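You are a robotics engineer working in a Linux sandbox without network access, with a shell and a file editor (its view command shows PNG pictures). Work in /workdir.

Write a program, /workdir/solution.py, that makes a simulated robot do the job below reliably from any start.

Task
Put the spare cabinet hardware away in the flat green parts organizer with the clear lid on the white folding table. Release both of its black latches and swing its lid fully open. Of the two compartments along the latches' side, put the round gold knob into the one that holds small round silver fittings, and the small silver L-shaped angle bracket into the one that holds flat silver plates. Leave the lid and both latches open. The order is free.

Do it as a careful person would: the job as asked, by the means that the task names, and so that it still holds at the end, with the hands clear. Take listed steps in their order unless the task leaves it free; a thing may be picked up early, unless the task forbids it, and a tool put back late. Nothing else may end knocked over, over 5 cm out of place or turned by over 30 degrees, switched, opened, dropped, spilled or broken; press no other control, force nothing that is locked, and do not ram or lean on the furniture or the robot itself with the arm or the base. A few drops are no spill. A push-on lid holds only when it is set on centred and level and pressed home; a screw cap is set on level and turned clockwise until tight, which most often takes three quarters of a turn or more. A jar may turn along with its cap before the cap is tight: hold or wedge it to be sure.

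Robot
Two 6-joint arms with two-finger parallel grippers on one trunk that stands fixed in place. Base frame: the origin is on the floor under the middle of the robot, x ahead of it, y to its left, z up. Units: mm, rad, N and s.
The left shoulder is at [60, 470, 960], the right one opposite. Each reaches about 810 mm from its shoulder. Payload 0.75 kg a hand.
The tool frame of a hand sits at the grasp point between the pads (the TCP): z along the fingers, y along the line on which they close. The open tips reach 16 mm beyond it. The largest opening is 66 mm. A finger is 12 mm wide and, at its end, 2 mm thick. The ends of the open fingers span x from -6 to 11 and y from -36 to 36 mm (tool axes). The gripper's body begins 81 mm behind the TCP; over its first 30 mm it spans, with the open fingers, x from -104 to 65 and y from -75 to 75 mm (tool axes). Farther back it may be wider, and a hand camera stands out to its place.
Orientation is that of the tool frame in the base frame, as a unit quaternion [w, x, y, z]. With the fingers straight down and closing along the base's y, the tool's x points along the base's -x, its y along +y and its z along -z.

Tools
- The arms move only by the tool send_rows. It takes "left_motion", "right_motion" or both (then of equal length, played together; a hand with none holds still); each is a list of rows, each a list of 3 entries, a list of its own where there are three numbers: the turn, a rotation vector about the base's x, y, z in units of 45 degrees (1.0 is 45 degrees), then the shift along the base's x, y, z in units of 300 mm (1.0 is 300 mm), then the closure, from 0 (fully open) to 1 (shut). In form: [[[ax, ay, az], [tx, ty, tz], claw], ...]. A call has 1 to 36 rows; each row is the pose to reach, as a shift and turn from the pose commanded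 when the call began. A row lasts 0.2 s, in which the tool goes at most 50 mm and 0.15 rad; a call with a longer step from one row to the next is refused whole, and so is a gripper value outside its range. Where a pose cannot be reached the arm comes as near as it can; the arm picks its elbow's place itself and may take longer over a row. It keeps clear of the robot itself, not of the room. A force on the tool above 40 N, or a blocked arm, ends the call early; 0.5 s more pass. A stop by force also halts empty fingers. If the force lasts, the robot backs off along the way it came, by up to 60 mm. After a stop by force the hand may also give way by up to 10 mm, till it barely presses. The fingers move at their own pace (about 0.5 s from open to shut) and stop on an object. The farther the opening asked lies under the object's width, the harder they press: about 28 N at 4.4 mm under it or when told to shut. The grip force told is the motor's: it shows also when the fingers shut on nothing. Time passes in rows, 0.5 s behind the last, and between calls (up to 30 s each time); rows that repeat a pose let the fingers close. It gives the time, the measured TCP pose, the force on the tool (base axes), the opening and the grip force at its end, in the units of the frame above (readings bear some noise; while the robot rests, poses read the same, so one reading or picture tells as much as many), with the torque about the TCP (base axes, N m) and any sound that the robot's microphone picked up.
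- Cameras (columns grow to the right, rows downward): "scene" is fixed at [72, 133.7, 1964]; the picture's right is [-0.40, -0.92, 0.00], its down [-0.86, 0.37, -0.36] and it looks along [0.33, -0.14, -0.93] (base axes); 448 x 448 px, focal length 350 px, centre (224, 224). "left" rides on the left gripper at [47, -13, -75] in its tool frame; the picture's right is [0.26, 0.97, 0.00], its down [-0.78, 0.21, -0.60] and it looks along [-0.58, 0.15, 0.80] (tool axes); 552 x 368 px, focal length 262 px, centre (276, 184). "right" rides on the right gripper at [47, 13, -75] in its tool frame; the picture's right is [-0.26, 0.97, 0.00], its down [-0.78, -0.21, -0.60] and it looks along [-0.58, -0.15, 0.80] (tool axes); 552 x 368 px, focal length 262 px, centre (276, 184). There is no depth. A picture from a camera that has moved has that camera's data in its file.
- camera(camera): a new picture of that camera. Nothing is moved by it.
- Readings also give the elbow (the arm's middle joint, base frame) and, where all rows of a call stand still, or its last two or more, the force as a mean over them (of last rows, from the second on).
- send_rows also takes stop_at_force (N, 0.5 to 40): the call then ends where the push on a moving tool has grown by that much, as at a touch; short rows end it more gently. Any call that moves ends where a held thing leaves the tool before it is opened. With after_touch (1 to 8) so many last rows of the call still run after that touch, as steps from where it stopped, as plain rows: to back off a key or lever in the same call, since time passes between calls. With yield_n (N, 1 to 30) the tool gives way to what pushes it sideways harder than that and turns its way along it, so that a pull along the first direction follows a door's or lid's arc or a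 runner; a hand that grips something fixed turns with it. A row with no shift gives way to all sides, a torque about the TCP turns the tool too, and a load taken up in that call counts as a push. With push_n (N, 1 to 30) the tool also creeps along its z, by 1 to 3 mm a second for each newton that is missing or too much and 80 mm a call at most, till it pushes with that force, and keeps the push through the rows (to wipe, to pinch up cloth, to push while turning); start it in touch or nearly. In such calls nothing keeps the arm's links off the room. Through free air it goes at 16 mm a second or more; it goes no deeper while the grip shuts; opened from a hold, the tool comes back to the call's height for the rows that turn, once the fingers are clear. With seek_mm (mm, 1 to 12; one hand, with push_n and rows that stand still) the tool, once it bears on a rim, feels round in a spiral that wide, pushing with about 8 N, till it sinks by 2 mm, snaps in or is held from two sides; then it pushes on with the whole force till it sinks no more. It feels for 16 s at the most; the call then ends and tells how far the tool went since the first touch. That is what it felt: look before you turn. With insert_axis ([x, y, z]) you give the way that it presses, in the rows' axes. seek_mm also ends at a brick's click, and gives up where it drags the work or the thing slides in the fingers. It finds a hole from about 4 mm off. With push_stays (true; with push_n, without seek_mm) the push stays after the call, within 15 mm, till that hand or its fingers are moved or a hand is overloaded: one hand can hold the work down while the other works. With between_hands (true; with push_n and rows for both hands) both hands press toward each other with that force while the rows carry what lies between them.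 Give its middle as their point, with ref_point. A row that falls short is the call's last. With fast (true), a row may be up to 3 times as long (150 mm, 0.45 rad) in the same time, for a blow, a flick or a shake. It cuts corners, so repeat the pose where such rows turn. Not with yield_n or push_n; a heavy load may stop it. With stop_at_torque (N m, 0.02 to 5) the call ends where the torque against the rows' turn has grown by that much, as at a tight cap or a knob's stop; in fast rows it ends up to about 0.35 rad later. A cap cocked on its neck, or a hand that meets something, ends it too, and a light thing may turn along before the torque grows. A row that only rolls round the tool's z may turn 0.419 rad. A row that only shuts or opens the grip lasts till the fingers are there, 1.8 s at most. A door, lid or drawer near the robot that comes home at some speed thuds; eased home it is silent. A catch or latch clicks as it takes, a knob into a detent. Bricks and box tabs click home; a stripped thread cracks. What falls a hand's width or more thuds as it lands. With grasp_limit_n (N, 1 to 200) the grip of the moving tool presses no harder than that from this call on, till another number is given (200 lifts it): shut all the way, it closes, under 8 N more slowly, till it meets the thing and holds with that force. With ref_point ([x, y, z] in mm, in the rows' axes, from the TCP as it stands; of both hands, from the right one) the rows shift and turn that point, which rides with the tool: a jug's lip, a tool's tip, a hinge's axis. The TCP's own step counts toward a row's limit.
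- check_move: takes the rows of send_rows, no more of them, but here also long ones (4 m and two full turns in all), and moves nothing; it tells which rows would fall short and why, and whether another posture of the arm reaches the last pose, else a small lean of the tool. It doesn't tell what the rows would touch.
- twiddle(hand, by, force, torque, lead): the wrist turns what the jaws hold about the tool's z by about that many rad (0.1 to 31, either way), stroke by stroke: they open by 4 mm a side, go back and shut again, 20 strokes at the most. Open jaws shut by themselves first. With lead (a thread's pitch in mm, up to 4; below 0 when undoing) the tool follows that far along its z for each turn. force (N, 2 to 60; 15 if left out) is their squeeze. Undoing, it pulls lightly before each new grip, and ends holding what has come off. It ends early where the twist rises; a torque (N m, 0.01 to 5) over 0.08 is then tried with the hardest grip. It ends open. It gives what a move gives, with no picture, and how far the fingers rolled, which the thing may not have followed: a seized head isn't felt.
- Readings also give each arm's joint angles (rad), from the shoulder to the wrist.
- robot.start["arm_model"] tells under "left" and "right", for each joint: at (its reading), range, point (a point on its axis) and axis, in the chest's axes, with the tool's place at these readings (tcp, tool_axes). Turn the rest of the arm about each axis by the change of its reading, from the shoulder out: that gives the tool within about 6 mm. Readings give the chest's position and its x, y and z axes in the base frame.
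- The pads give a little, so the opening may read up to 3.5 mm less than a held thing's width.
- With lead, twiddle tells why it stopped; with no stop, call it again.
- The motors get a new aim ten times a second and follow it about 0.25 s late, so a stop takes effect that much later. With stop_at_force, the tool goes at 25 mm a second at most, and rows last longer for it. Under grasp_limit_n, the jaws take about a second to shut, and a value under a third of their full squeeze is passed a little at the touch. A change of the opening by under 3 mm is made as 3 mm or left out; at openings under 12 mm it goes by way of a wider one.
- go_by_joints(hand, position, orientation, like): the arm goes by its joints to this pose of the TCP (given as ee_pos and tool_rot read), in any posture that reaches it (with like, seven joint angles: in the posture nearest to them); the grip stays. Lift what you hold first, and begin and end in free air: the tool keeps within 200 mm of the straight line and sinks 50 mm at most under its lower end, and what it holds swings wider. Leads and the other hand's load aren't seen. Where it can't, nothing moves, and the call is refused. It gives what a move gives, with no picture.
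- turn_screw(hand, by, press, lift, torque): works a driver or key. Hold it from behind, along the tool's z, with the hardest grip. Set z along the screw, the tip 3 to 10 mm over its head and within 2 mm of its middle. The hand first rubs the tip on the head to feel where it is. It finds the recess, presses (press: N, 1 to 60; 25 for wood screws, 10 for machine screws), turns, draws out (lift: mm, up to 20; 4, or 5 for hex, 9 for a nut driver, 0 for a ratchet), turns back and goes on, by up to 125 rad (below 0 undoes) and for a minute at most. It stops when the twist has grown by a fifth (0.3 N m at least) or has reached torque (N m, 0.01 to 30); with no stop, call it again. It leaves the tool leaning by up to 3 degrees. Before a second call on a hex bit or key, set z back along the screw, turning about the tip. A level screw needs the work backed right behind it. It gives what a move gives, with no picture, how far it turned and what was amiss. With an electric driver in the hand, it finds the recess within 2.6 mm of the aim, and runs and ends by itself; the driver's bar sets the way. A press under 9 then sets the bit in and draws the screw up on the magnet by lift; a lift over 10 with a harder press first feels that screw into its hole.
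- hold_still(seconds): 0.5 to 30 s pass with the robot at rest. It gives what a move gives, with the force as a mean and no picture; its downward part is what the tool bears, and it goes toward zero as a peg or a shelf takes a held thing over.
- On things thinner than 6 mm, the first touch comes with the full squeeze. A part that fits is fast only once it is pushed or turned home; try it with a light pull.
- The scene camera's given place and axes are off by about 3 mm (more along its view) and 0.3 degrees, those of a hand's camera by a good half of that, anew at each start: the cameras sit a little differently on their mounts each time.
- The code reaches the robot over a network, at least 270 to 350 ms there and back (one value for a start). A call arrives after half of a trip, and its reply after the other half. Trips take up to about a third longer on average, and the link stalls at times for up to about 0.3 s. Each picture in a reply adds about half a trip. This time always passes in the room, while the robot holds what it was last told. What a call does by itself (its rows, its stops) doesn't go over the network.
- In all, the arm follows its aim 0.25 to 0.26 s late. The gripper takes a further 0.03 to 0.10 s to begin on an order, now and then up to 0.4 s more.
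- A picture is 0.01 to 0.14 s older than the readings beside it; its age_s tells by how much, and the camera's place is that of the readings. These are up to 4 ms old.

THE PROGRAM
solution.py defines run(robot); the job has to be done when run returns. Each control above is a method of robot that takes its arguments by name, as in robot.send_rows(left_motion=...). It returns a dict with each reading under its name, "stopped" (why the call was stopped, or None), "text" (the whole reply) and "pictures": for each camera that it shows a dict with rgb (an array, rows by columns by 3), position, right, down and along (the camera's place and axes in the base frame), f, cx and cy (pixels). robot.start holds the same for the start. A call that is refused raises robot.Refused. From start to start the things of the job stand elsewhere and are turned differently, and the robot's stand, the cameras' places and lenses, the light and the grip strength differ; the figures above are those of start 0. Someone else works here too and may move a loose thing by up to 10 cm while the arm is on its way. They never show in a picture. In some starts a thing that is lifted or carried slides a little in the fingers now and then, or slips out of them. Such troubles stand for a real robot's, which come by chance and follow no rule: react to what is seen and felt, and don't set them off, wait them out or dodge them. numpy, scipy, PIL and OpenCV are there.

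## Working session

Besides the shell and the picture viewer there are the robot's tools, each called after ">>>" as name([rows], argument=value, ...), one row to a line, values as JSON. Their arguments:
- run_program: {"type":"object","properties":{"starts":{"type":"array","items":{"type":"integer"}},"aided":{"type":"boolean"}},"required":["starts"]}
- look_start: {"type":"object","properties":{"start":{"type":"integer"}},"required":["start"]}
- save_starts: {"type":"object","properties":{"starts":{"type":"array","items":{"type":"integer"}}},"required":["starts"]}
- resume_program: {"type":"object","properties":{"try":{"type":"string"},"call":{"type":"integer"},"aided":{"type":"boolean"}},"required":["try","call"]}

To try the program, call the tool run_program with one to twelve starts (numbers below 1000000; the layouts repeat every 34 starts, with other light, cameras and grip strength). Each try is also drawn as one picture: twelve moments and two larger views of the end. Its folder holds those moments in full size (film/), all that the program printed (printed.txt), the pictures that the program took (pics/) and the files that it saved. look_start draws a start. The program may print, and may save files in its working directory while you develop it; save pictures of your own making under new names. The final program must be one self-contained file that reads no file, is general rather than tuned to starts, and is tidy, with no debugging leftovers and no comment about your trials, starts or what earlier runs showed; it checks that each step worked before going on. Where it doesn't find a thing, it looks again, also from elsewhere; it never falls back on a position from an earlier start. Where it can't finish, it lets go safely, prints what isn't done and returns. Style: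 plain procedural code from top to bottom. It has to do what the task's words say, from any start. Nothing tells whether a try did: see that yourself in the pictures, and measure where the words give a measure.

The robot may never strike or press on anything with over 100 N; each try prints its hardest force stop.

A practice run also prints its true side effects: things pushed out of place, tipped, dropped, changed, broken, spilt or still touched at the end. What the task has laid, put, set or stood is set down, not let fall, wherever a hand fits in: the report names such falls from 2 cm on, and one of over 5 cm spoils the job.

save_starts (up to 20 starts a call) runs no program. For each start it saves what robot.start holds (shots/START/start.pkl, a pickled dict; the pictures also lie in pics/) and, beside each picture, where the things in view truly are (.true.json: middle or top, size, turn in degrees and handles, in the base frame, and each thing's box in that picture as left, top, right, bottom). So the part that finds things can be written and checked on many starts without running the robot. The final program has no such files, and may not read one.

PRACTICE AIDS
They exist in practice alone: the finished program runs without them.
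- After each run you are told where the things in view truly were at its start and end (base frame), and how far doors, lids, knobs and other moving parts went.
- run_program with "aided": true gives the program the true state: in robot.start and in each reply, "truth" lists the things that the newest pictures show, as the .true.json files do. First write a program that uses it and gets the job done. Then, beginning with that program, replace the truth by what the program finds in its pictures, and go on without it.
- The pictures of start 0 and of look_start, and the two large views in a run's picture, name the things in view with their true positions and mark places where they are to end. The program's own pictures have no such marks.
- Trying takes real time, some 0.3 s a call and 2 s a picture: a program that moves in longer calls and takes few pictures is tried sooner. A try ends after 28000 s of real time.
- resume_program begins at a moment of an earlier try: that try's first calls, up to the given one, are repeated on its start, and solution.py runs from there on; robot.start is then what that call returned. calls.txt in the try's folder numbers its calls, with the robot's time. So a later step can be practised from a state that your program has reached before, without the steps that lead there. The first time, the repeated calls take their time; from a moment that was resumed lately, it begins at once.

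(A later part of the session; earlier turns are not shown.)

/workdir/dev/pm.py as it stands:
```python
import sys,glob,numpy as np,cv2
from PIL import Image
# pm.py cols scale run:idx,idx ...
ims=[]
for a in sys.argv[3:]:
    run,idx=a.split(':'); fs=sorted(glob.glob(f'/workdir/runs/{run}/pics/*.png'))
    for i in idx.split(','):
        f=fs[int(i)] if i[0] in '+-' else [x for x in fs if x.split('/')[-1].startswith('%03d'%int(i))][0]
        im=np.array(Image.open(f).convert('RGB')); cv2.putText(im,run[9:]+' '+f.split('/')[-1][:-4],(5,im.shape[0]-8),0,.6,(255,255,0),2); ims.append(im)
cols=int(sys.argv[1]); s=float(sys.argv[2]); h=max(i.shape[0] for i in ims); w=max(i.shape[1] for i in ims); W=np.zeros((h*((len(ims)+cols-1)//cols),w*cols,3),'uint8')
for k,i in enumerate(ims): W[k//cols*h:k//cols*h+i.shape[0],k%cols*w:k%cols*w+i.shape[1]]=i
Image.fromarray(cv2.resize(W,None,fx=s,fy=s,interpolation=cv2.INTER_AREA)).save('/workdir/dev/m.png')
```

>>> run_program(starts=[37,8,9,13,14,15], aided=true)

```text
start 37: the program ran to its end; ended at 896 s after 403 calls; force stops 0; side effects: organizer was pushed out of place; picture: runs/032_start37/film.png
truly, at the start (base frame, mm): organizer left latch middle [600.0, -196.0, 957.0], turned to 0.0 degrees (shut 0.0, open 60.0); organizer right latch middle [518.0, -96.0, 957.0], turned to 0.0 degrees (shut 0.0, open 60.0); organizer lid middle [437.0, -246.0, 970.0], turned to -0.0 degrees (shut 0.0, open 105.0); brass cabinet knob middle [444.0, 15.0, 893.0], turned -28.0 degrees; organizer's front right compartment top [458.0, -155.0, 884.0], turned 131.0 degrees; angle bracket middle [345.0, 3.0, 900.0], turned -180.0 degrees; organizer's front left compartment top [531.0, -243.0, 884.0],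 turned 131.0 degrees; impact driver middle [430.0, -500.0, 1018.0], turned 10.0 degrees; impact driver chuck middle [509.0, -486.0, 1071.0], turned to 0.0 degrees (shut 0.0, open 360.0); impact driver battery middle [435.0, -499.0, 908.0], turned 10.0 degrees; door damper middle [390.0, -364.0, 891.0], turned 131.0 degrees; plinth clip pack middle [450.0, 390.0, 896.0], turned 0.0 degrees; impact driver battery release catch middle [494.0, -489.0, 908.0], turned to -0.0 degrees (shut 0.0, open 14.0); green parts cup middle [370.0, 260.0, 935.0], turned -90.0 degrees; fluted dowel middle [330.0, -291.0, 889.0], turned 134.0 degrees; door damper middle [439.0, -324.0, 891.0], turned 133.0 degrees
truly, at the end (base frame, mm): organizer left latch middle [582.0, -66.0, 941.0], turned to 60.0 degrees (shut 0.0, open 60.0); organizer right latch middle [458.0, -26.0, 941.0], turned to 60.0 degrees (shut 0.0, open 60.0); organizer lid middle [394.0, -430.0, 1105.0], turned to 105.0 degrees (shut 0.0, open 105.0); brass cabinet knob middle [430.0, -137.0, 897.0], turned 72.0 degrees; organizer's front right compartment top [431.0, -134.0, 884.0], turned 164.0 degrees; angle bracket middle [535.0, -162.0, 907.0], turned 25.0 degrees; organizer's front left compartment top [539.0, -170.0, 884.0], turned 164.0 degrees; impact driver middle [430.0, -500.0, 1018.0], turned 10.0 degrees; impact driver chuck middle [509.0, -486.0, 1071.0], turned to 0.0 degrees (shut 0.0, open 360.0); twist drill bit middle [350.0, -670.0, 884.0], turned -90.0 degrees; impact driver battery middle [435.0, -499.0, 908.0], turned 10.0 degrees; lid middle [600.0, -690.0, 1120.0], turned -90.0 degrees; fluted dowel middle [345.0, -295.0, 889.0], turned 159.0 degrees; plinth clip pack middle [450.0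, 390.0, 896.0], turned 0.0 degrees; fluted dowel middle [390.0, -311.0, 889.0], turned 166.0 degrees; water bottle middle [600.0, -690.0, 1001.0], turned -90.0 degrees
truly, parts that move: organizer left latch turns from 0 (shut) to 60 (open) degrees: 0 at the start, 0 to 60 on the way, 60 at the end; organizer right latch turns from 0 (shut) to 60 (open) degrees: 0 at the start, 0 to 60 on the way, 60 at the end; organizer lid turns from 0 (shut) to 105 (open) degrees: -0 at the start, -0 to 105 on the way, 105 at the end; impact driver chuck turns from 0 (shut) to 360 (open) degrees: 0 at the start, 0 to 0 on the way, 0 at the end; impact driver battery release catch turns from 0 (shut) to 14 (open) degrees: -0 at the start, -0 to -0 on the way, -0 at the end
Not done: the organizer isn't back in its place.
cpu 192 t 892

start 8: the program ran to its end; ended at 554 s after 284 calls; force stops 0; side effects: none; picture: runs/032_start8/film.png
truly, at the start (base frame, mm): organizer left latch middle [402.0, -182.0, 957.0], turned to 0.0 degrees (shut 0.0, open 60.0); organizer right latch middle [529.0, -206.0, 957.0], turned to 0.0 degrees (shut 0.0, open 60.0); organizer lid middle [494.0, -39.0, 970.0], turned to -0.0 degrees (shut 0.0, open 105.0); brass cabinet knob middle [385.0, 214.0, 893.0], turned -7.0 degrees; organizer's front right compartment top [537.0, -122.0, 884.0], turned -9.0 degrees; angle bracket middle [331.0, 214.0, 900.0], turned -58.0 degrees; organizer's front left compartment top [425.0, -101.0, 884.0], turned -9.0 degrees; green parts cup middle [370.0, 460.0, 935.0], turned -90.0 degrees; impact driver middle [430.0, -300.0, 1018.0], turned 10.0 degrees; cam fitting middle [355.0, 475.0, 890.0], turned -95.0 degrees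; cam fitting middle [354.0, 446.0, 890.0], turned -88.0 degrees; twist drill bit middle [350.0, -470.0, 884.0], turned -90.0 degrees; cam fitting middle [385.0, 475.0, 890.0], turned -93.0 degrees; cam fitting middle [386.0, 444.0, 890.0], turned -93.0 degrees; impact driver chuck middle [509.0, -286.0, 1071.0], turned to 0.0 degrees (shut 0.0, open 360.0); carpenter pencil middle [367.0, 380.0, 883.0], turned 0.0 degrees
truly, at the end (base frame, mm): organizer left latch middle [332.0, -172.0, 941.0], turned to 60.0 degrees (shut 0.0, open 60.0); organizer right latch middle [451.0, -226.0, 941.0], turned to 60.0 degrees (shut 0.0, open 60.0); organizer lid middle [557.0, 169.0, 1105.0], turned to 104.9 degrees (shut 0.0, open 105.0); brass cabinet knob middle [486.0, -126.0, 897.0], turned 165.0 degrees; organizer's front right compartment top [489.0, -121.0, 884.0], turned -22.0 degrees; angle bracket middle [383.0, -73.0, 906.0], turned -114.0 degrees; organizer's front left compartment top [385.0, -74.0, 884.0], turned -22.0 degrees; green parts cup middle [370.0, 460.0, 935.0], turned -90.0 degrees; twist drill bit middle [350.0, -470.0, 884.0], turned -90.0 degrees; impact driver middle [430.0, -300.0, 1018.0], turned 10.0 degrees; plinth clip pack middle [450.0, 590.0, 896.0], turned 0.0 degrees; carpenter pencil middle [368.0, 380.0, 883.0], turned 0.0 degrees; impact driver chuck middle [509.0, -286.0, 1071.0], turned to 0.0 degrees (shut 0.0, open 360.0); water bottle middle [600.0, -490.0, 1001.0], turned -90.0 degrees; cup hinge middle [400.0, 300.0, 888.0], turned -30.0 degrees; impact driver battery middle [435.0, -299.0, 908.0], turned 10.0 degrees
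truly, parts that move: organizer left latch turns from 0 (shut) to 60 (open) degrees: 0 at the start, 0 to 60 on the way, 60 at the end; organizer right latch turns from 0 (shut) to 60 (open) degrees: 0 at the start, 0 to 60 on the way, 60 at the end; organizer lid turns from 0 (shut) to 105 (open) degrees: -0 at the start, -0 to 105 on the way, 104.9 at the end; impact driver chuck turns from 0 (shut) to 360 (open) degrees: 0 at the start, 0 to 0 on the way, 0 at the end; impact driver battery release catch turns from 0 (shut) to 14 (open) degrees: -0 at the start, -0 to -0 on the way, -0 at the end; impact driver direction switch slides from 0 (shut) to 7 (open) mm: 0 at the start, 0 to 0 on the way, 0 at the end; impact driver trigger slides from 0 (shut) to 8 (open) mm: -0 at the start, -0 to -0 on the way, -0 at the end
cpu 123 t 550

start 9: the program ran to its end; ended at 507 s after 287 calls; force stops 0; side effects: none; picture: runs/032_start9/film.png
truly, at the start (base frame, mm): organizer left latch middle [543.0, 87.0, 957.0], turned to 0.0 degrees (shut 0.0, open 60.0); organizer right latch middle [415.0, 70.0, 957.0], turned to 0.0 degrees (shut 0.0, open 60.0); organizer lid middle [500.0, -78.0, 970.0], turned to -0.0 degrees (shut 0.0, open 105.0); brass cabinet knob middle [473.0, 177.0, 893.0], turned -84.0 degrees; angle bracket middle [405.0, 159.0, 900.0], turned 152.0 degrees; organizer's front left compartment top [546.0, 3.0, 884.0], turned -171.0 degrees; impact driver middle [480.0, -350.0, 1018.0], turned 10.0 degrees; green parts cup middle [420.0, 410.0, 935.0], turned -90.0 degrees; twist drill bit middle [400.0, -520.0, 884.0], turned -90.0 degrees; cam fitting middle [404.0, 396.0, 890.0], turned -88.0 degrees; cam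 fitting middle [435.0, 425.0, 890.0], turned -93.0 degrees; impact driver chuck middle [559.0, -336.0, 1071.0], turned to 0.0 degrees (shut 0.0, open 360.0); cam fitting middle [436.0, 394.0, 890.0], turned -93.0 degrees; carpenter pencil middle [417.0, 330.0, 883.0], turned 0.0 degrees; impact driver battery middle [485.0, -349.0, 908.0], turned 10.0 degrees; plinth clip pack middle [500.0, 540.0, 896.0], turned 0.0 degrees
truly, at the end (base frame, mm): organizer left latch middle [522.0, 138.0, 941.0], turned to 60.0 degrees (shut 0.0, open 60.0); organizer right latch middle [393.0, 122.0, 941.0], turned to 60.0 degrees (shut 0.0, open 60.0); organizer lid middle [507.0, -271.0, 1105.0], turned to 105.0 degrees (shut 0.0, open 105.0); brass cabinet knob middle [422.0, 13.0, 897.0], turned -79.0 degrees; organizer's front right compartment top [415.0, 12.0, 884.0], turned -171.0 degrees; angle bracket middle [530.0, 26.0, 907.0], turned -142.0 degrees; organizer's front left compartment top [528.0, 26.0, 884.0], turned -171.0 degrees; twist drill bit middle [400.0, -520.0, 884.0], turned -90.0 degrees; green parts cup middle [420.0, 410.0, 935.0], turned -90.0 degrees; impact driver middle [480.0, -350.0, 1018.0], turned 10.0 degrees; cam fitting middle [404.0, 396.0, 890.0], turned -88.0 degrees; impact driver chuck middle [559.0, -336.0, 1071.0], turned to 0.0 degrees (shut 0.0, open 360.0); carpenter pencil middle [417.0, 330.0, 883.0], turned 0.0 degrees; lid middle [650.0, -540.0, 1120.0], turned -90.0 degrees; impact driver battery middle [485.0, -349.0, 908.0], turned 10.0 degrees
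truly, parts that move: organizer left latch turns from 0 (shut) to 60 (open) degrees: 0 at the start, 0 to 60 on the way, 60 at the end; organizer right latch turns from 0 (shut) to 60 (open) degrees: 0 at the start, 0 to 60 on the way, 60 at the end; organizer lid turns from 0 (shut) to 105 (open) degrees: -0 at the start, -0 to 105 on the way, 105 at the end; impact driver chuck turns from 0 (shut) to 360 (open) degrees: 0 at the start, 0 to 0 on the way, 0 at the end; impact driver battery release catch turns from 0 (shut) to 14 (open) degrees: -0 at the start, -0 to -0 on the way, -0 at the end; open hinge carton front flap turns from 0 (shut) to 120 (open) degrees: 61.6 at the start, 61.3 to 61.6 on the way, 61.3 at the end; open hinge carton right flap turns from 0 (shut) to 120 (open) degrees: 92 at the start, 92 to 92.1 on the way, 92.1 at the end; impact driver direction switch slides from 0 (shut) to 7 (open) mm: 0 at the start, 0 to 0 on the way, 0 at the end
cpu 121 t 502

start 13: the program ran to its end; ended at 560 s after 279 calls; force stops 0; side effects: none; picture: runs/032_start13/film.png
truly, at the start (base frame, mm): organizer left latch middle [454.0, -182.0, 957.0], turned to 0.0 degrees (shut 0.0, open 60.0); organizer right latch middle [584.0, -189.0, 957.0], turned to 0.0 degrees (shut 0.0, open 60.0); organizer lid middle [528.0, -28.0, 970.0], turned to -0.0 degrees (shut 0.0, open 105.0); brass cabinet knob middle [443.0, 190.0, 893.0], turned 149.0 degrees; angle bracket middle [376.0, 189.0, 900.0], turned -51.0 degrees; organizer's front left compartment top [467.0, -99.0, 884.0], turned -1.0 degrees; green parts cup middle [370.0, 460.0, 935.0], turned -90.0 degrees; impact driver middle [430.0, -300.0, 1018.0], turned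 10.0 degrees; cam fitting middle [355.0, 475.0, 890.0], turned -95.0 degrees; cam fitting middle [354.0, 446.0, 890.0], turned -88.0 degrees; twist drill bit middle [350.0, -470.0, 884.0], turned -90.0 degrees; cam fitting middle [385.0, 475.0, 890.0], turned -93.0 degrees; cam fitting middle [386.0, 444.0, 890.0], turned -93.0 degrees; impact driver chuck middle [509.0, -286.0, 1071.0], turned to 0.0 degrees (shut 0.0, open 360.0); carpenter pencil middle [367.0, 380.0, 883.0], turned 0.0 degrees; lid middle [600.0, -490.0, 1120.0], turned -90.0 degrees
truly, at the end (base frame, mm): organizer left latch middle [385.0, -182.0, 941.0], turned to 60.0 degrees (shut 0.0, open 60.0); organizer right latch middle [510.0, -218.0, 947.0], turned to 45.7 degrees (shut 0.0, open 60.0); organizer lid middle [574.0, 181.0, 1105.0], turned to 105.0 degrees (shut 0.0, open 105.0); brass cabinet knob middle [552.0, -124.0, 897.0], turned 172.0 degrees; organizer's front right compartment top [536.0, -115.0, 884.0], turned -16.0 degrees; angle bracket middle [418.0, -77.0, 906.0], turned 71.0 degrees; organizer's front left compartment top [428.0, -79.0, 884.0], turned -16.0 degrees; green parts cup middle [370.0, 460.0, 935.0], turned -90.0 degrees; twist drill bit middle [350.0, -470.0, 884.0], turned -90.0 degrees; plinth clip pack middle [450.0, 590.0, 896.0], turned 0.0 degrees; impact driver middle [430.0, -301.0, 1018.0], turned 10.0 degrees; carpenter pencil middle [368.0, 380.0, 883.0], turned 0.0 degrees; impact driver chuck middle [508.0, -287.0, 1071.0], turned to 0.0 degrees (shut 0.0, open 360.0); water bottle middle [600.0, -490.0, 1001.0], turned -90.0 degrees; cup hinge middle [400.0, 300.0, 888.0], turned -30.0 degrees; impact driver battery middle [434.0, -300.0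, 908.0], turned 10.0 degrees
truly, parts that move: organizer left latch turns from 0 (shut) to 60 (open) degrees: 0 at the start, 0 to 60 on the way, 60 at the end; organizer right latch turns from 0 (shut) to 60 (open) degrees: 0 at the start, 0 to 60 on the way, 45.7 at the end; organizer lid turns from 0 (shut) to 105 (open) degrees: -0 at the start, -0 to 105 on the way, 105 at the end; impact driver chuck turns from 0 (shut) to 360 (open) degrees: 0 at the start, 0 to 0 on the way, 0 at the end; impact driver battery release catch turns from 0 (shut) to 14 (open) degrees: -0 at the start, -0 to -0 on the way, -0 at the end; impact driver direction switch slides from 0 (shut) to 7 (open) mm: 0 at the start, 0 to 0 on the way, 0 at the end; impact driver trigger slides from 0 (shut) to 8 (open) mm: -0 at the start, -0 to -0 on the way, -0 at the end
cpu 137 t 556

start 14: the program ran to its end; ended at 823 s after 418 calls; force stops 10, the hardest at 57 N; side effects: hinge carton was pushed out of place; shim was pushed out of place; hinge pack was pushed out of place; light carton was pushed out of place; shim was pushed out of place; hinge pack was pushed out of place; picture: runs/032_start14/film.png
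truly, at the start (base frame, mm): organizer left latch middle [508.0, 108.0, 957.0], turned to 0.0 degrees (shut 0.0, open 60.0); organizer right latch middle [379.0, 120.0, 957.0], turned to 0.0 degrees (shut 0.0, open 60.0); organizer lid middle [429.0, -43.0, 970.0], turned to -0.0 degrees (shut 0.0, open 105.0); brass cabinet knob middle [394.0, 161.0, 893.0], turned -164.0 degrees; organizer's front right compartment top [379.0, 36.0, 884.0], turned 177.0 degrees; angle bracket middle [321.0, 160.0, 900.0], turned 175.0 degrees; organizer's front left compartment top [493.0, 26.0, 884.0], turned 177.0 degrees; impact driver middle [430.0, -350.0, 1018.0], turned 10.0 degrees; green parts cup middle [370.0, 410.0, 935.0], turned -90.0 degrees; impact driver chuck middle [509.0, -336.0, 1071.0], turned to 0.0 degrees (shut 0.0, open 360.0); cam fitting middle [355.0, 425.0, 890.0], turned -95.0 degrees; twist drill bit middle [350.0, -520.0, 884.0], turned -90.0 degrees; cam fitting middle [354.0, 396.0, 890.0], turned -88.0 degrees; cam fitting middle [385.0, 425.0, 890.0], turned -93.0 degrees; cam fitting middle [386.0, 394.0, 890.0], turned -93.0 degrees; impact driver battery middle [435.0, -349.0, 908.0], turned 10.0 degrees
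truly, at the end (base frame, mm): organizer left latch middle [442.0, 182.0, 941.0], turned to 60.0 degrees (shut 0.0, open 60.0); organizer right latch middle [314.0, 158.0, 941.0], turned to 60.0 degrees (shut 0.0, open 60.0); organizer lid middle [454.0, -226.0, 1105.0], turned to 104.9 degrees (shut 0.0, open 105.0); brass cabinet knob middle [343.0, 53.0, 898.0], turned 95.0 degrees; organizer's front right compartment top [343.0, 50.0, 884.0], turned -167.0 degrees; angle bracket middle [461.0, 122.0, 904.0], turned -82.0 degrees; organizer's front left compartment top [455.0, 72.0, 884.0], turned -167.0 degrees; green parts cup middle [357.0, 416.0, 935.0], turned -94.0 degrees; impact driver middle [430.0, -350.0, 1018.0], turned 10.0 degrees; twist drill bit middle [350.0, -520.0, 884.0], turned -90.0 degrees; plinth clip pack middle [430.0, 550.0, 896.0], turned 2.0 degrees; lid middle [600.0, -540.0, 1120.0], turned -90.0 degrees; impact driver chuck middle [509.0, -336.0, 1071.0], turned to 0.0 degrees (shut 0.0, open 360.0); carpenter pencil middle [322.0, 338.0, 883.0], turned 11.0 degrees; impact driver battery middle [435.0, -349.0, 908.0], turned 10.0 degrees; water bottle middle [600.0, -540.0, 1001.0], turned -90.0 degrees
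truly, parts that move: organizer left latch turns from 0 (shut) to 60 (open) degrees: 0 at the start, 0 to 60 on the way, 60 at the end; organizer right latch turns from 0 (shut) to 60 (open) degrees: 0 at the start, 0 to 60 on the way, 60 at the end; organizer lid turns from 0 (shut) to 105 (open) degrees: -0 at the start, -0 to 105 on the way, 104.9 at the end; impact driver chuck turns from 0 (shut) to 360 (open) degrees: 0 at the start, 0 to 0 on the way, 0 at the end; impact driver battery release catch turns from 0 (shut) to 14 (open) degrees: -0 at the start, -0 to -0 on the way, -0 at the end; open hinge carton front flap turns from 0 (shut) to 120 (open) degrees: 62 at the start, 61.9 to 62 on the way, 61.9 at the end; impact driver trigger slides from 0 (shut) to 8 (open) mm: -0 at the start, -0 to -0 on the way, -0 at the end; open hinge carton right flap turns from 0 (shut) to 120 (open) degrees: 92 at the start, 92 to 92 on the way, 92 at the end
Setback: a latch can't be seen.
Setback: the left arm is stopped on its way.
Setback: the left arm is stopped on its way.
cpu 222 t 819

start 15: the program ran to its end; ended at 919 s after 420 calls; force stops 0; side effects: none; picture: runs/032_start15/film.png
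truly, at the start (base frame, mm): organizer left latch middle [268.0, 3.0, 957.0], turned to 0.0 degrees (shut 0.0, open 60.0); organizer right latch middle [233.0, -122.0, 957.0], turned to 0.0 degrees (shut 0.0, open 60.0); organizer lid middle [402.0, -102.0, 970.0], turned to -0.0 degrees (shut 0.0, open 105.0); brass cabinet knob middle [291.0, 154.0, 893.0], turned -67.0 degrees; angle bracket middle [264.0, 217.0, 900.0], turned 174.0 degrees; organizer's front left compartment top [346.0, -27.0, 884.0], turned -104.0 degrees; impact driver middle [380.0, -350.0, 1018.0], turned 10.0 degrees; impact driver chuck middle [459.0, -336.0, 1071.0], turned to 0.0 degrees (shut 0.0, open 360.0); green parts cup middle [320.0, 410.0, 935.0], turned -90.0 degrees; lid middle [550.0, -540.0, 1120.0], turned -90.0 degrees; cam fitting middle [305.0, 425.0, 890.0], turned -95.0 degrees; cam fitting middle [335.0, 425.0, 890.0], turned -93.0 degrees; cam fitting middle [304.0, 396.0, 890.0], turned -88.0 degrees; twist drill bit middle [300.0, -520.0, 884.0], turned -90.0 degrees; cam fitting middle [336.0, 394.0, 890.0], turned -93.0 degrees; plinth clip pack middle [400.0, 540.0, 896.0], turned 0.0 degrees
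truly, at the end (base frame, mm): organizer left latch middle [229.0, 2.0, 941.0], turned to 60.0 degrees (shut 0.0, open 60.0); organizer right latch middle [201.0, -125.0, 941.0], turned to 60.0 degrees (shut 0.0, open 60.0); organizer lid middle [610.0, -147.0, 1105.0], turned to 105.0 degrees (shut 0.0, open 105.0); brass cabinet knob middle [312.0, -129.0, 897.0], turned -44.0 degrees; organizer's front right compartment top [312.0, -141.0, 884.0], turned -100.0 degrees; angle bracket middle [338.0, -28.0, 907.0], turned -94.0 degrees; organizer's front left compartment top [336.0, -29.0, 884.0], turned -100.0 degrees; impact driver middle [380.0, -350.0, 1018.0], turned 10.0 degrees; twist drill bit middle [300.0, -520.0, 884.0], turned -90.0 degrees; lid middle [550.0, -540.0, 1120.0], turned -90.0 degrees; green parts cup middle [320.0, 410.0, 935.0], turned -90.0 degrees; impact driver chuck middle [459.0, -336.0, 1071.0], turned to 0.0 degrees (shut 0.0, open 360.0); plinth clip pack middle [400.0, 540.0, 896.0], turned 0.0 degrees; water bottle middle [550.0, -540.0, 1001.0], turned -90.0 degrees; impact driver battery middle [385.0, -349.0, 908.0], turned 10.0 degrees; carpenter pencil middle [317.0, 330.0, 883.0], turned 0.0 degrees
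truly, parts that move: organizer left latch turns from 0 (shut) to 60 (open) degrees: 0 at the start, 0 to 60 on the way, 60 at the end; organizer right latch turns from 0 (shut) to 60 (open) degrees: 0 at the start, 0 to 60 on the way, 60 at the end; organizer lid turns from 0 (shut) to 105 (open) degrees: -0 at the start, -0 to 105 on the way, 105 at the end; impact driver chuck turns from 0 (shut) to 360 (open) degrees: 0 at the start, 0 to 0 on the way, 0 at the end; impact driver trigger slides from 0 (shut) to 8 (open) mm: -0 at the start, -0 to -0 on the way, -0 at the end; impact driver direction switch slides from 0 (shut) to 7 (open) mm: 0 at the start, 0 to 0 on the way, 0 at the end
Setback: a latch doesn't open.
Setback: a latch doesn't open.
Setback: a latch doesn't open.
Setback: a latch doesn't open.
Not done: a latch isn't open.
Not done: a latch isn't open.
cpu 144 t 918
```

```bash
cd /workdir; echo == 37; sed -n '/home \[/,$p' runs/032_start37/log.txt | grep -v above | cut -c1-130 | sed 's/left latch 60 right latch 60//'
```

```text
== 37
    home [-10.4 -27.3   0. ] -49.98
    best pose 30.05 [-11.1  23.4   0. ] 6.00
    slide left [ 0.3 -3.8  0. ] -43.98
    leg [25.  0.  0.]
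drag right t 421.9 tip [ -0.1 -32.5 922.4] F [0.7, 2.2, 6.6] w 3.7   
dragged right t 425.1 tip [ 24.6 -33.2 921.9] F [-15.2, -14.9, 0.7] w 3.7   
      TRUE  lid 105 moved [-2.3 40.7] 50.7
    slide left [-18.2  -4.5   0. ] -44.38
    leg [ 12.4 -21.7   0. ]
drag right t 453.3 tip [  0.3 -33.8 921.4] F [4.4, 4.7, 8.3] w 3.7   
dragged right t 456.4 tip [ 12.1 -55.6 921.7] F [-21.0, -11.6, -0.6] w 3.7   
      TRUE  lid 105 moved [19.1 32.2] 50.7
    slide left [-24.8  17.2   0. ] -44.37
    leg [12.6 21.6  0. ]
drag right t 483.8 tip [  0.3 -31.7 922.1] F [5.8, 3.3, 8.6] w 3.7   
dragged right t 489.5 tip [ 15.6  -6.5 922.6] F [-1.6, -3.9, 3.0] w 3.7   
      TRUE  lid 105 moved [ 3.9 56.3] 50.7
    slide left [-33.5  -9.4   0. ] -44.35
    leg [  0.    0.  -54.5]
drag right t 517.8 tip [ -0.6 -32.8 921.9] F [-5.7, -2.6, 3.8] w 3.7   
dragged right t 520.6 tip [-10.6 -28.8 921.3] F [16.0, 12.7, 12.0] w 6.5   
      TRUE  lid 105 moved [-6.9 50.1] 42.7
    slide left [-19.4 -16.4   0. ] -36.19
    leg [ 15.3 -19.7   0. ]
drag right t 549.6 tip [ 34.1   2.8 921.9] F [-6.9, -5.1, 0.3] w 4.0   
dragged right t 552.6 tip [ 50.5 -16.2 921.3] F [-19.2, -13.1, 0.1] w 4.0   
      TRUE  lid 105 moved [19.6 46. ] 41.5
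    slide left [-36.2   3.    0. ] -35.16
    leg [  0.    0.  -54.5]
drag right t 583.4 tip [ 34.3   1.4 921.5] F [0.2, 2.0, 6.0] w 3.7   
dragged right t 586.3 tip [ 33.8  -9.1 921.3] F [-17.8, -11.9, -0.1] w 7.4   
      TRUE  lid 105 moved [26.6 35.5] 36.8
    slide left [-35.8  12.5   0. ] -30.79
    leg [  0.    0.  -54.5]
drag right t 616.8 tip [ 34.7   2.4 921.3] F [-6.0, -3.5, 1.5] w 4.0   
dragged right t 619.6 tip [ 34.  -10.3 921.3] F [-18.7, -13.1, 0.9] w 8.1   
      TRUE  lid 105 moved [34.4 23. ] 35.7
    slide left [-35.  27.   0.] -29.20
    leg [ 6.5 24.1  0. ]
drag right t 648.1 tip [ 35.3   2.8 922.2] F [-1.8, -0.7, 4.6] w 3.7   
dragged right t 651.4 tip [ 41.3  25.7 921.8] F [19.1, 7.7, 12.9] w 3.7   
      TRUE  lid 105 moved [28.7 42.9] 36.8
    home [-46.3 -17.2   0. ] -36.70
    best pose 26.99 [20.1 23.4  0. ] 6.00
    slide left [-16.3 -10.5   0. ] -30.70
    leg [-13.2  -8.5 -54.5]
drag right t 683.1 tip [ 35.4   2.7 919.3] F [-5.7, -3.0, 2.3] w 4.0   
dragged right t 686.3 tip [ 20.9 -17.5 920. ] F [-17.3, -11.8, 0.4] w 8.1   
      TRUE  lid 105 moved [29.8 15.2] 34.5
    slide left [-1.9 11.5  0. ] -28.30
    leg [ -1.6  10.1 -54.5]
drag right t 715.1 tip [ 35.3   2.8 921.1] F [-7.8, -6.1, 1.0] w 4.0   
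dragged right t 717.7 tip [ 34.1   1.  921.6] F [-17.5, -10.7, 1.1] w 8.4   
      TRUE  lid 105 moved [31.7 10.4] 33.9
    slide left [-0.7 16.   0. ] -27.80
    leg [ -0.7  14.4 -54.5]
drag right t 746.5 tip [ 35.6   0.6 927.7] F [7.3, 4.3, 8.4] w 3.7   
dragged right t 749.1 tip [ 35.1   1.4 927.1] F [2.8, 2.7, 1.5] w 8.4   
      TRUE  lid 105 moved [34.4  7.5] 33.2
    slide left [-1.2 19.8  0. ] -26.98
    leg [ -1.1  18.4 -54.5]
drag right t 778.6 tip [ 35.3   2.1 920.3] F [-5.7, -1.7, 2.4] w 4.0   
dragged right t 781.3 tip [ 34.7   2.2 920.9] F [21.1, 15.1, 8.9] w 9.3   
      TRUE  lid 105 moved [35.3  5.4] 33.2
    slide left [-0.2 22.6  0. ] -26.99
    leg [ -0.2  20.9 -54.5]
drag right t 811.1 tip [ 35.4   2.4 921.3] F [-5.2, -3.8, 2.2] w 3.7   
dragged right t 813.7 tip [ 35.2   3.3 921.2] F [8.1, 2.1, 2.2] w 9.0   
      TRUE  lid 105 moved [35.3  5.4] 33.2
    slide left [-0.3 22.9  0. ] -26.76
    leg [ -0.3  21.4 -54.5]
drag right t 843.5 tip [ 34.8   1.8 922.5] F [-1.8, -0.6, 6.1] w 3.7   
dragged right t 846.1 tip [ 34.    2.8 922.2] F [22.9, 13.1, 12.7] w 9.0   
      TRUE  lid 105 moved [35.5  3.4] 32.6
    slide left [-0.6 23.9  0. ] -26.54
    leg [ -0.6  22.5 -54.5]
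drag right t 875.9 tip [ 35.2   1.3 926.4] F [-0.1, 1.4, 5.1] w 3.7   
dragged right t 878.5 tip [ 33.4   4.5 926.2] F [23.5, 12.6, 11.7] w 8.7   
      TRUE  lid 105 moved [34.1  3.2] 32.6
    lid angle 103.89 1.00 103.89 1.00
Not done: the organizer isn't back in its place.
      TRUE  lid 105 moved [34.1  3.2] 32.6
cpu 192 t 892
```

```bash
cd /workdir; grep -v -E "^(set|pressed|lean|open) |^  File|^    (raise|step|open_|see_|travel|do_job|make_room|park|track|take_turn|calibrate|view|over_)|Traceback|^$|\^\^" runs/032_start14/log.txt | cut -c1-175 | head -120
```

```text
    above 0.89 [-0.4 -0.2 -0.1 -0.9]
    above 0.37 [-0.2  1.1 -0.1 -0.4]
    organizer 42748.07 [0.89, 0.37]
    above 0.89 [-0.  -0.  -0.  -0.9]
    silver 0.43 0.05
    above 0.89 [-0.   0.  -0.  -0.9]
    spot knob [390.6 165.7 880.    0.4] 470.84
    spot bracket [333.6 156.1 880.    5.9] 552.86
    best pose 46.45 [24.3 17.7  0. ] 8.00
    delivery knob inf
    above 0.89 [-0.   0.   0.  -0.9]
    sight left [0.89] [-0.4 -0.6 -0.3 -0.6  0.4  2.5 -0.2  0.5  0.2  0.  -0.1  0.3]
    sight right [0.92] [-0.1  0.3  0.2  0.1  0.6 -0.4  0.3 -0.2 -0.2 -0.   0.  -0.1]
    better place knob 10.19 [521. 435. 880.]
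    carry knob left 14.78 -8 [521.  435.  880.    2.2]
    spot knob [388.9 162.8 880.   -0.1] 555.59
    spot knob [388.4 160.4 880.   -0.4] 495.81
at thing left t 83.0 tip [196.3  55.8 886.5] F [-12.0, 10.4, -1.8] w 55.9   
gripped left t 84.6 tip [195.1  55.  887. ] F [-9.4, 9.8, 0.2] w 28.2   
put left t 97.5 tip [484.1 -50.6 889.5] F [12.6, 1.3, 20.7] w 28.9   
      TRUE left latch 0 right latch 0 lid -0 moved [0. 0.] 0.0
    spot knob [523.1 439.1 880.    0.4] 564.58
    delivery knob 1.03
    delivery bracket inf
    above 0.91 [ 0.  -0.  -0.  -0.8]
    better place bracket 45.72 [461. 255. 880.]
    carry bracket left 11.66 -8 [461.  255.  880.    6.9]
    spot bracket [318.2 159.7 880.    3. ] 784.53
    carry bracket left 13.33 -8 [461.  255.  880.    4.1]
    spot bracket [316.1 161.1 880.    3. ] 773.23
    spot bracket [315.5 159.7 880.    3. ] 648.53
at thing left t 122.1 tip [185.5 108.1 891.5] F [-9.4, 10.6, 0.1] w 27.9   
gripped left t 123.7 tip [185.2 107.4 892.1] F [-6.8, 8.3, -0.3] w 1.3   
put left t 135.0 tip [309.4 -16.7 893.9] F [-17.2, 1.2, 16.3] w 1.3   
      TRUE left latch 0 right latch 0 lid -0 moved [0. 0.] 0.0
    spot bracket [458.4 259.4 880.    4. ] 899.86
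    delivery bracket 3.81
    slide left [24.2 17.7  0. ] 8.06
    leg [24.2 17.7 17.6]
drag left t 146.4 tip [124.8   0.7 980. ] F [13.2, -9.4, 13.7] w 0.0   
dragged left t 149.8 tip [148.8  34.6 980. ] F [18.8, -11.7, 15.2] w 0.0   
    above 0.88 [ 1.6  0.5  2.  -0.7]
      TRUE left latch 0 right latch 0 lid -0 moved [27.7  5.5] 13.2
    slide left [-1.5 12.7  0. ] -4.70
    leg [ -1.5  12.7 -10.2]
drag right t 166.3 tip [-100.6   90.9  972.6] F [-0.7, -3.6, 10.1] w 0.0   
dragged right t 169.3 tip [-94.1 111.6 972.5] F [13.7, 8.8, 15.4] w 0.0   
    above 0.90 [ 0.5 -0.5 -0.7 -0.7]
      TRUE left latch 0 right latch 0 lid -0 moved [20.5 13.1] 6.9
    slide left [3.5 3.5 0. ] 1.26
    spread 1 left 2.70 7.00
    sight left [0.9] [ 0.1  0.4  0.3 -0.6  0.5  0.1  0.   0.1 -0.2 -0.2 -0.4  0.1]
      TRUE left latch 0 right latch 32 lid -0 moved [17.6 11.9] 6.9
    sight left [0.71, 0.85, 0.77] [ 0.2 -0.1 -0.1 -0.4  0.1 -0.1  0.1  0.   0.1 -0.5 -0.2 -0.2]
    angles 1 [0.37, 0.38, 0.41, 0.5, 0.74, 0.99, 1.0, 0.88, 0.54, 0.53]
    latch 1 30.00
    spread 1 left 1.73 7.00
    sight left [0.89] [ 0.   0.2  0.2 -0.3  0.1  0.   0.  -0.  -0.1 -0.2  0.1  0.1]
flat left t 204.8 tip [194.5  66.  954.3] F [12.9, -16.7, -1.9] w 0.0   
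      TRUE left latch 0 right latch 60 lid -0 moved [27.2 17.2] 6.3
    sight left [0.67, 0.75, 0.9] [-0.  -0.2 -0.2 -0.2 -0.2 -0.   0.  -0.1  0.2 -0.2  0.7 -0.2]
    angles 1 [1.0, 0.99, 0.9, 0.83, 0.67, 0.53, 0.41, 0.38, 0.34, 0.24]
    latch 1 60.00
    spread -1 left 11.98 21.14
    sight left [0.78] [ 0.1  0.3  0.2 -0.6  0.1 -0.   0.   0.1 -0.2 -0.1 -0.3  0.1]
      TRUE left latch 25 right latch 60 lid -0 moved [24.2 16.9] 6.3
    sight left [0.32, 0.36, 0.39] [-0.5  0.   0.1 -0.5  0.3  0.6 -0.3 -0.   0.   1.5  0.   1.1]
    above 0.09 [-1.8 -0.4  1.5 -0. ]
    above -0.00 [-0.4 -0.2  0.7 -0. ]
    above 0.31 [-1.  -3.1 -0.1 -0.1]
    above 0.26 [-1.2  0.6 -0.4 -0.1]
    above 0.50 [-1.   0.5 -0.4 -0.1]
    organizer 57270.91 [0.26, 0.5]
    lid angle 0.00 0.96 0.00 0.96
    sight left [0.22, 0.22, 0.22] [-0.1  0.1  0.1 -0.3  0.  -0.1 -0.  -0.1 -0.1  0.1  0.4 -0.5]
    above 0.52 [ 0.4 -0.4 -0.  -0.1]
    above 0.53 [ 0.2 -0.2 -0.  -0.1]
    above 0.52 [ 0.1 -0.1  0.  -0.1]
    sight left [0.27, 0.19, 0.19] [-0.1  0.1 -0.  -0.3 -0.4 -0.   0.1 -0.1 -0.1 -0.7  0.8 -0.5]
    above 0.50 [ 0.3 -0.2  0.  -0.1]
    above 0.50 [ 0.2 -0.1  0.  -0.1]
    above 0.51 [ 0.1 -0.1  0.  -0.1]
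Setback: a latch can't be seen.
<run_path>.Trouble: a latch can't be seen
    above 0.50 [ 0.  -0.   0.  -0.1]
    above 0.50 [ 0.  -0.   0.  -0.1]
    above 0.51 [-0.  -0.  -0.  -0.1]
    silver 0.49 0.02
    above 0.51 [ 0.   0.   0.  -0.1]
    above 0.51 [ 0.   0.   0.  -0.1]
    above 0.51 [ 0.   0.   0.  -0.1]
    spot knob [ 200. -720.  880.    0.] -1000000.00
    spot knob [733.8  53.4 880.    0.6] 28.19
    spot knob [748.4  19.9 880.    0.4] 1092.07
    spot bracket [458.2 264.6 880.    4.1] 714.03
    best pose 144.01 [24.3 17.7  0. ] 14.00
    delivery knob inf
    above 0.51 [ 0.  -0.1 -0.  -0.1]
    above 0.52 [-0.3  0.  -0.1 -0.1]
    above 0.52 [-0.2  0.  -0.1 -0.1]
    better place knob 62.07 [ 431. -480.  880.]
    best pose inf [ 449.3 -133.6    0. ] 84.97
    slide left [0. 0. 0.] 0.00
    delivery knob inf
    above 0.53 [ 1.3 -0.3  0.3  0.1]
    above 0.54 [ 0.  -0.   0.  -0.1]
    above 0.54 [ 0.  -0.  -0.  -0.1]
    better place knob 62.07 [ 431. -480.  880.]
    best pose inf [ 449.4 -134.2    0. ] 85.01
    slide left [0. 0. 0.] 0.00
    delivery knob inf
    above 0.53 [ 1.2 -0.3  0.2  0.1]
    above 0.51 [ 0.3 -0.1  0.1 -0.1]
    above 0.53 [-0.  -0.  -0.  -0.1]
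    better place knob 62.07 [ 431. -480.  880.]
    best pose inf [ 449.2 -134.     0. ] 84.97
    slide left [0. 0. 0.] 0.00
    delivery knob inf
    above 0.53 [ 1.3 -0.3  0.3  0.1]
    above 0.51 [ 0.3 -0.1  0.1 -0.1]
```

```bash
cd /workdir; ls runs/032_start14/pics/*.png | xargs -n1 basename | sed 's/.png//' | head -40 | tr '\n' ' '; echo; awk '$2>225 && $2<275' runs/032_start14/calls.txt | cut -c1-100 | tr '\n' ';'; grep -A12 "spread -1 left 11.98" runs/032_start14/log.txt | cut -c1-150
```

```text
000_left 000_right 000_scene 001_scene 005_scene 006_scene 007_scene 009_left 012_left 014_left 018_right 021_right 023_right 027_left 030_left 051_left 052_left 054_scene 057_left 059_left 062_left 080_left 081_left 092_scene 093_scene 104_scene 105_scene 107_left 115_left 119_left 120_left 123_left 130_left 135_left 136_left 138_left 148_left 153_left 155_scene 157_left 
122 225.3 s send_rows;123 226.7 s send_rows;124 228.1 s send_rows;125 229.5 s send_rows;126 229.8 s camera;127 231.2 s send_rows;128 232.2 s go_by_joints;129 233.6 s send_rows;130 233.9 s camera;131 241.3 s send_rows;132 241.6 s camera;133 249.7 s send_rows;134 250.0 s camera;135 257.5 s send_rows;136 257.8 s camera;137 265.1 s send_rows;138 265.4 s camera;139 272.9 s send_rows;140 273.1 s camera;    spread -1 left 11.98 21.14
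    sight left [0.78] [ 0.1  0.3  0.2 -0.6  0.1 -0.   0.   0.1 -0.2 -0.1 -0.3  0.1]
set 6.8 left t 221.7 tip [127.4 -63.8 986.1] F [-4.6, 4.3, -9.0] w 13.0   
pressed 5.2 left t 223.9 tip [126.9 -64.  979.3] F [9.9, -13.4, 15.6] w 12.8   
lean 6.7 left t 225.3 tip [127.1 -64.  980.4] F [-11.7, 12.2, 4.1] w 13.0   
open 6.1 left t 226.7 tip [129.2 -66.1 980.4] F [8.8, -15.9, 22.7] w 22.3   
open 5.6 left t 228.1 tip [134.4 -67.  980.9] F [10.2, -18.1, 22.8] w 39.4   
open 3.7 left t 229.5 tip [137.8 -66.2 980.8] F [13.3, -18.9, 20.4] w 47.9   
      TRUE left latch 25 right latch 60 lid -0 moved [24.2 16.9] 6.3
    sight left [0.32, 0.36, 0.39] [-0.5  0.   0.1 -0.5  0.3  0.6 -0.3 -0.   0.   1.5  0.   1.1]
    above 0.09 [-1.8 -0.4  1.5 -0. ]
    above -0.00 [-0.4 -0.2  0.7 -0. ]
    above 0.31 [-1.  -3.1 -0.1 -0.1]
```

View /workdir/runs/032_start14/film.png

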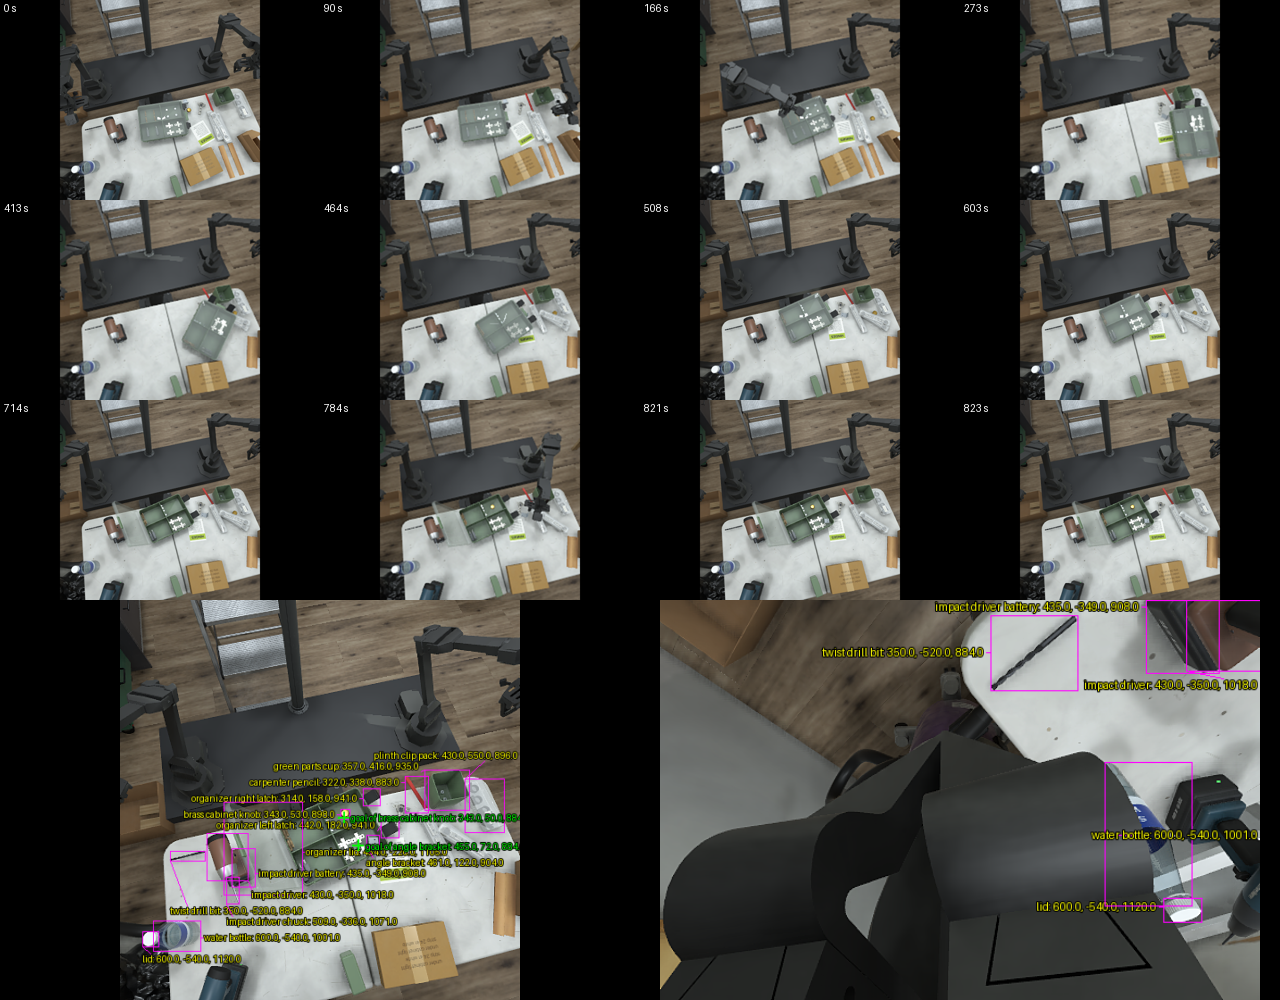

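```bash
cd /workdir; python dev/pm.py 3 0.8 032_start14:136,138,148,153,155,157; sed -n 118,134p runs/032_start14/calls.txt | cut -c1-400
```

```text
118 219.6 s send_rows
119 220.6 s send_rows
120 221.7 s send_rows
121 223.9 s send_rows
122 225.3 s send_rows
123 226.7 s send_rows
124 228.1 s send_rows
125 229.5 s send_rows
126 229.8 s camera
127 231.2 s send_rows
128 232.2 s go_by_joints
129 233.6 s send_rows
130 233.9 s camera
131 241.3 s send_rows
132 241.6 s camera
133 249.7 s send_rows
134 250.0 s camera
```

View /workdir/dev/m.png

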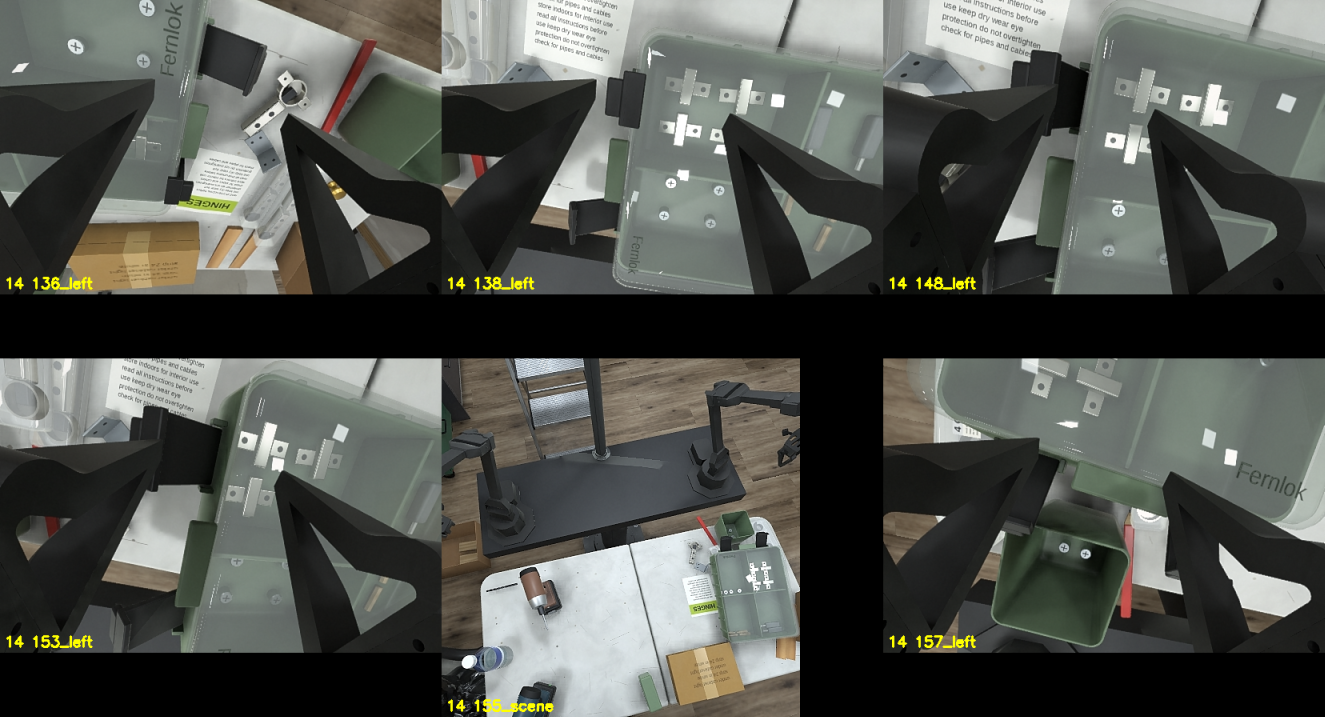

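```bash
cd /workdir; python - <<'EOF'
from PIL import Image
import numpy as np
P='runs/032_start14/pics/'
ims=[Image.open(P+n+'.png').convert('RGB').crop(b).resize((640,520),Image.BICUBIC) for n,b in (('148_left',(120,30,280,160)),('153_left',(120,30,280,160)))]
W=np.hstack([np.array(i) for i in ims]).astype(float)
Image.fromarray((255*(W/255)**0.5).astype('uint8')).save('dev/m.png')
EOF
grep -h -A0 -E "^open .* w 4[4-9]" runs/03[012]*/log.txt | awk '{print $2,$9,$10}' | sed 's/F//; s/\]//' | awk '{printf "%s/%s ",$1,$2}'
```

```text
5.0/978.1 / 4.8/977.9 / 5.2/980.7 / 5.1/975.1 / 4.9/976. / 5.0/976.4 / 5.1/978.2 / 5.1/981.2 / 4.7/980.7 / 5.2/983.4 / 6.5/979. / 4.7/976. / 5.2/982.1 / 5.1/983.7 / 4.9/972.9 / 5.4/977.9 / 5.2/980.7 / 5.2/980. / 5.1/975. / 4.8/975.8 / 5.7/975.6 / 4.5/979.6 / 5.2/979.1 / 4.9/977.8 / 4.1/977.9 / 5.1/979.6 / 3.7/980.8 / 4.6/982. / 4.9/976.3 / 5.2/979.8 / 4.8/972.6 / 5.4/975.4 / 5.2/980.1 / 5.2/978.1 / 5.3/975.5 / 5.0/975.4 
```

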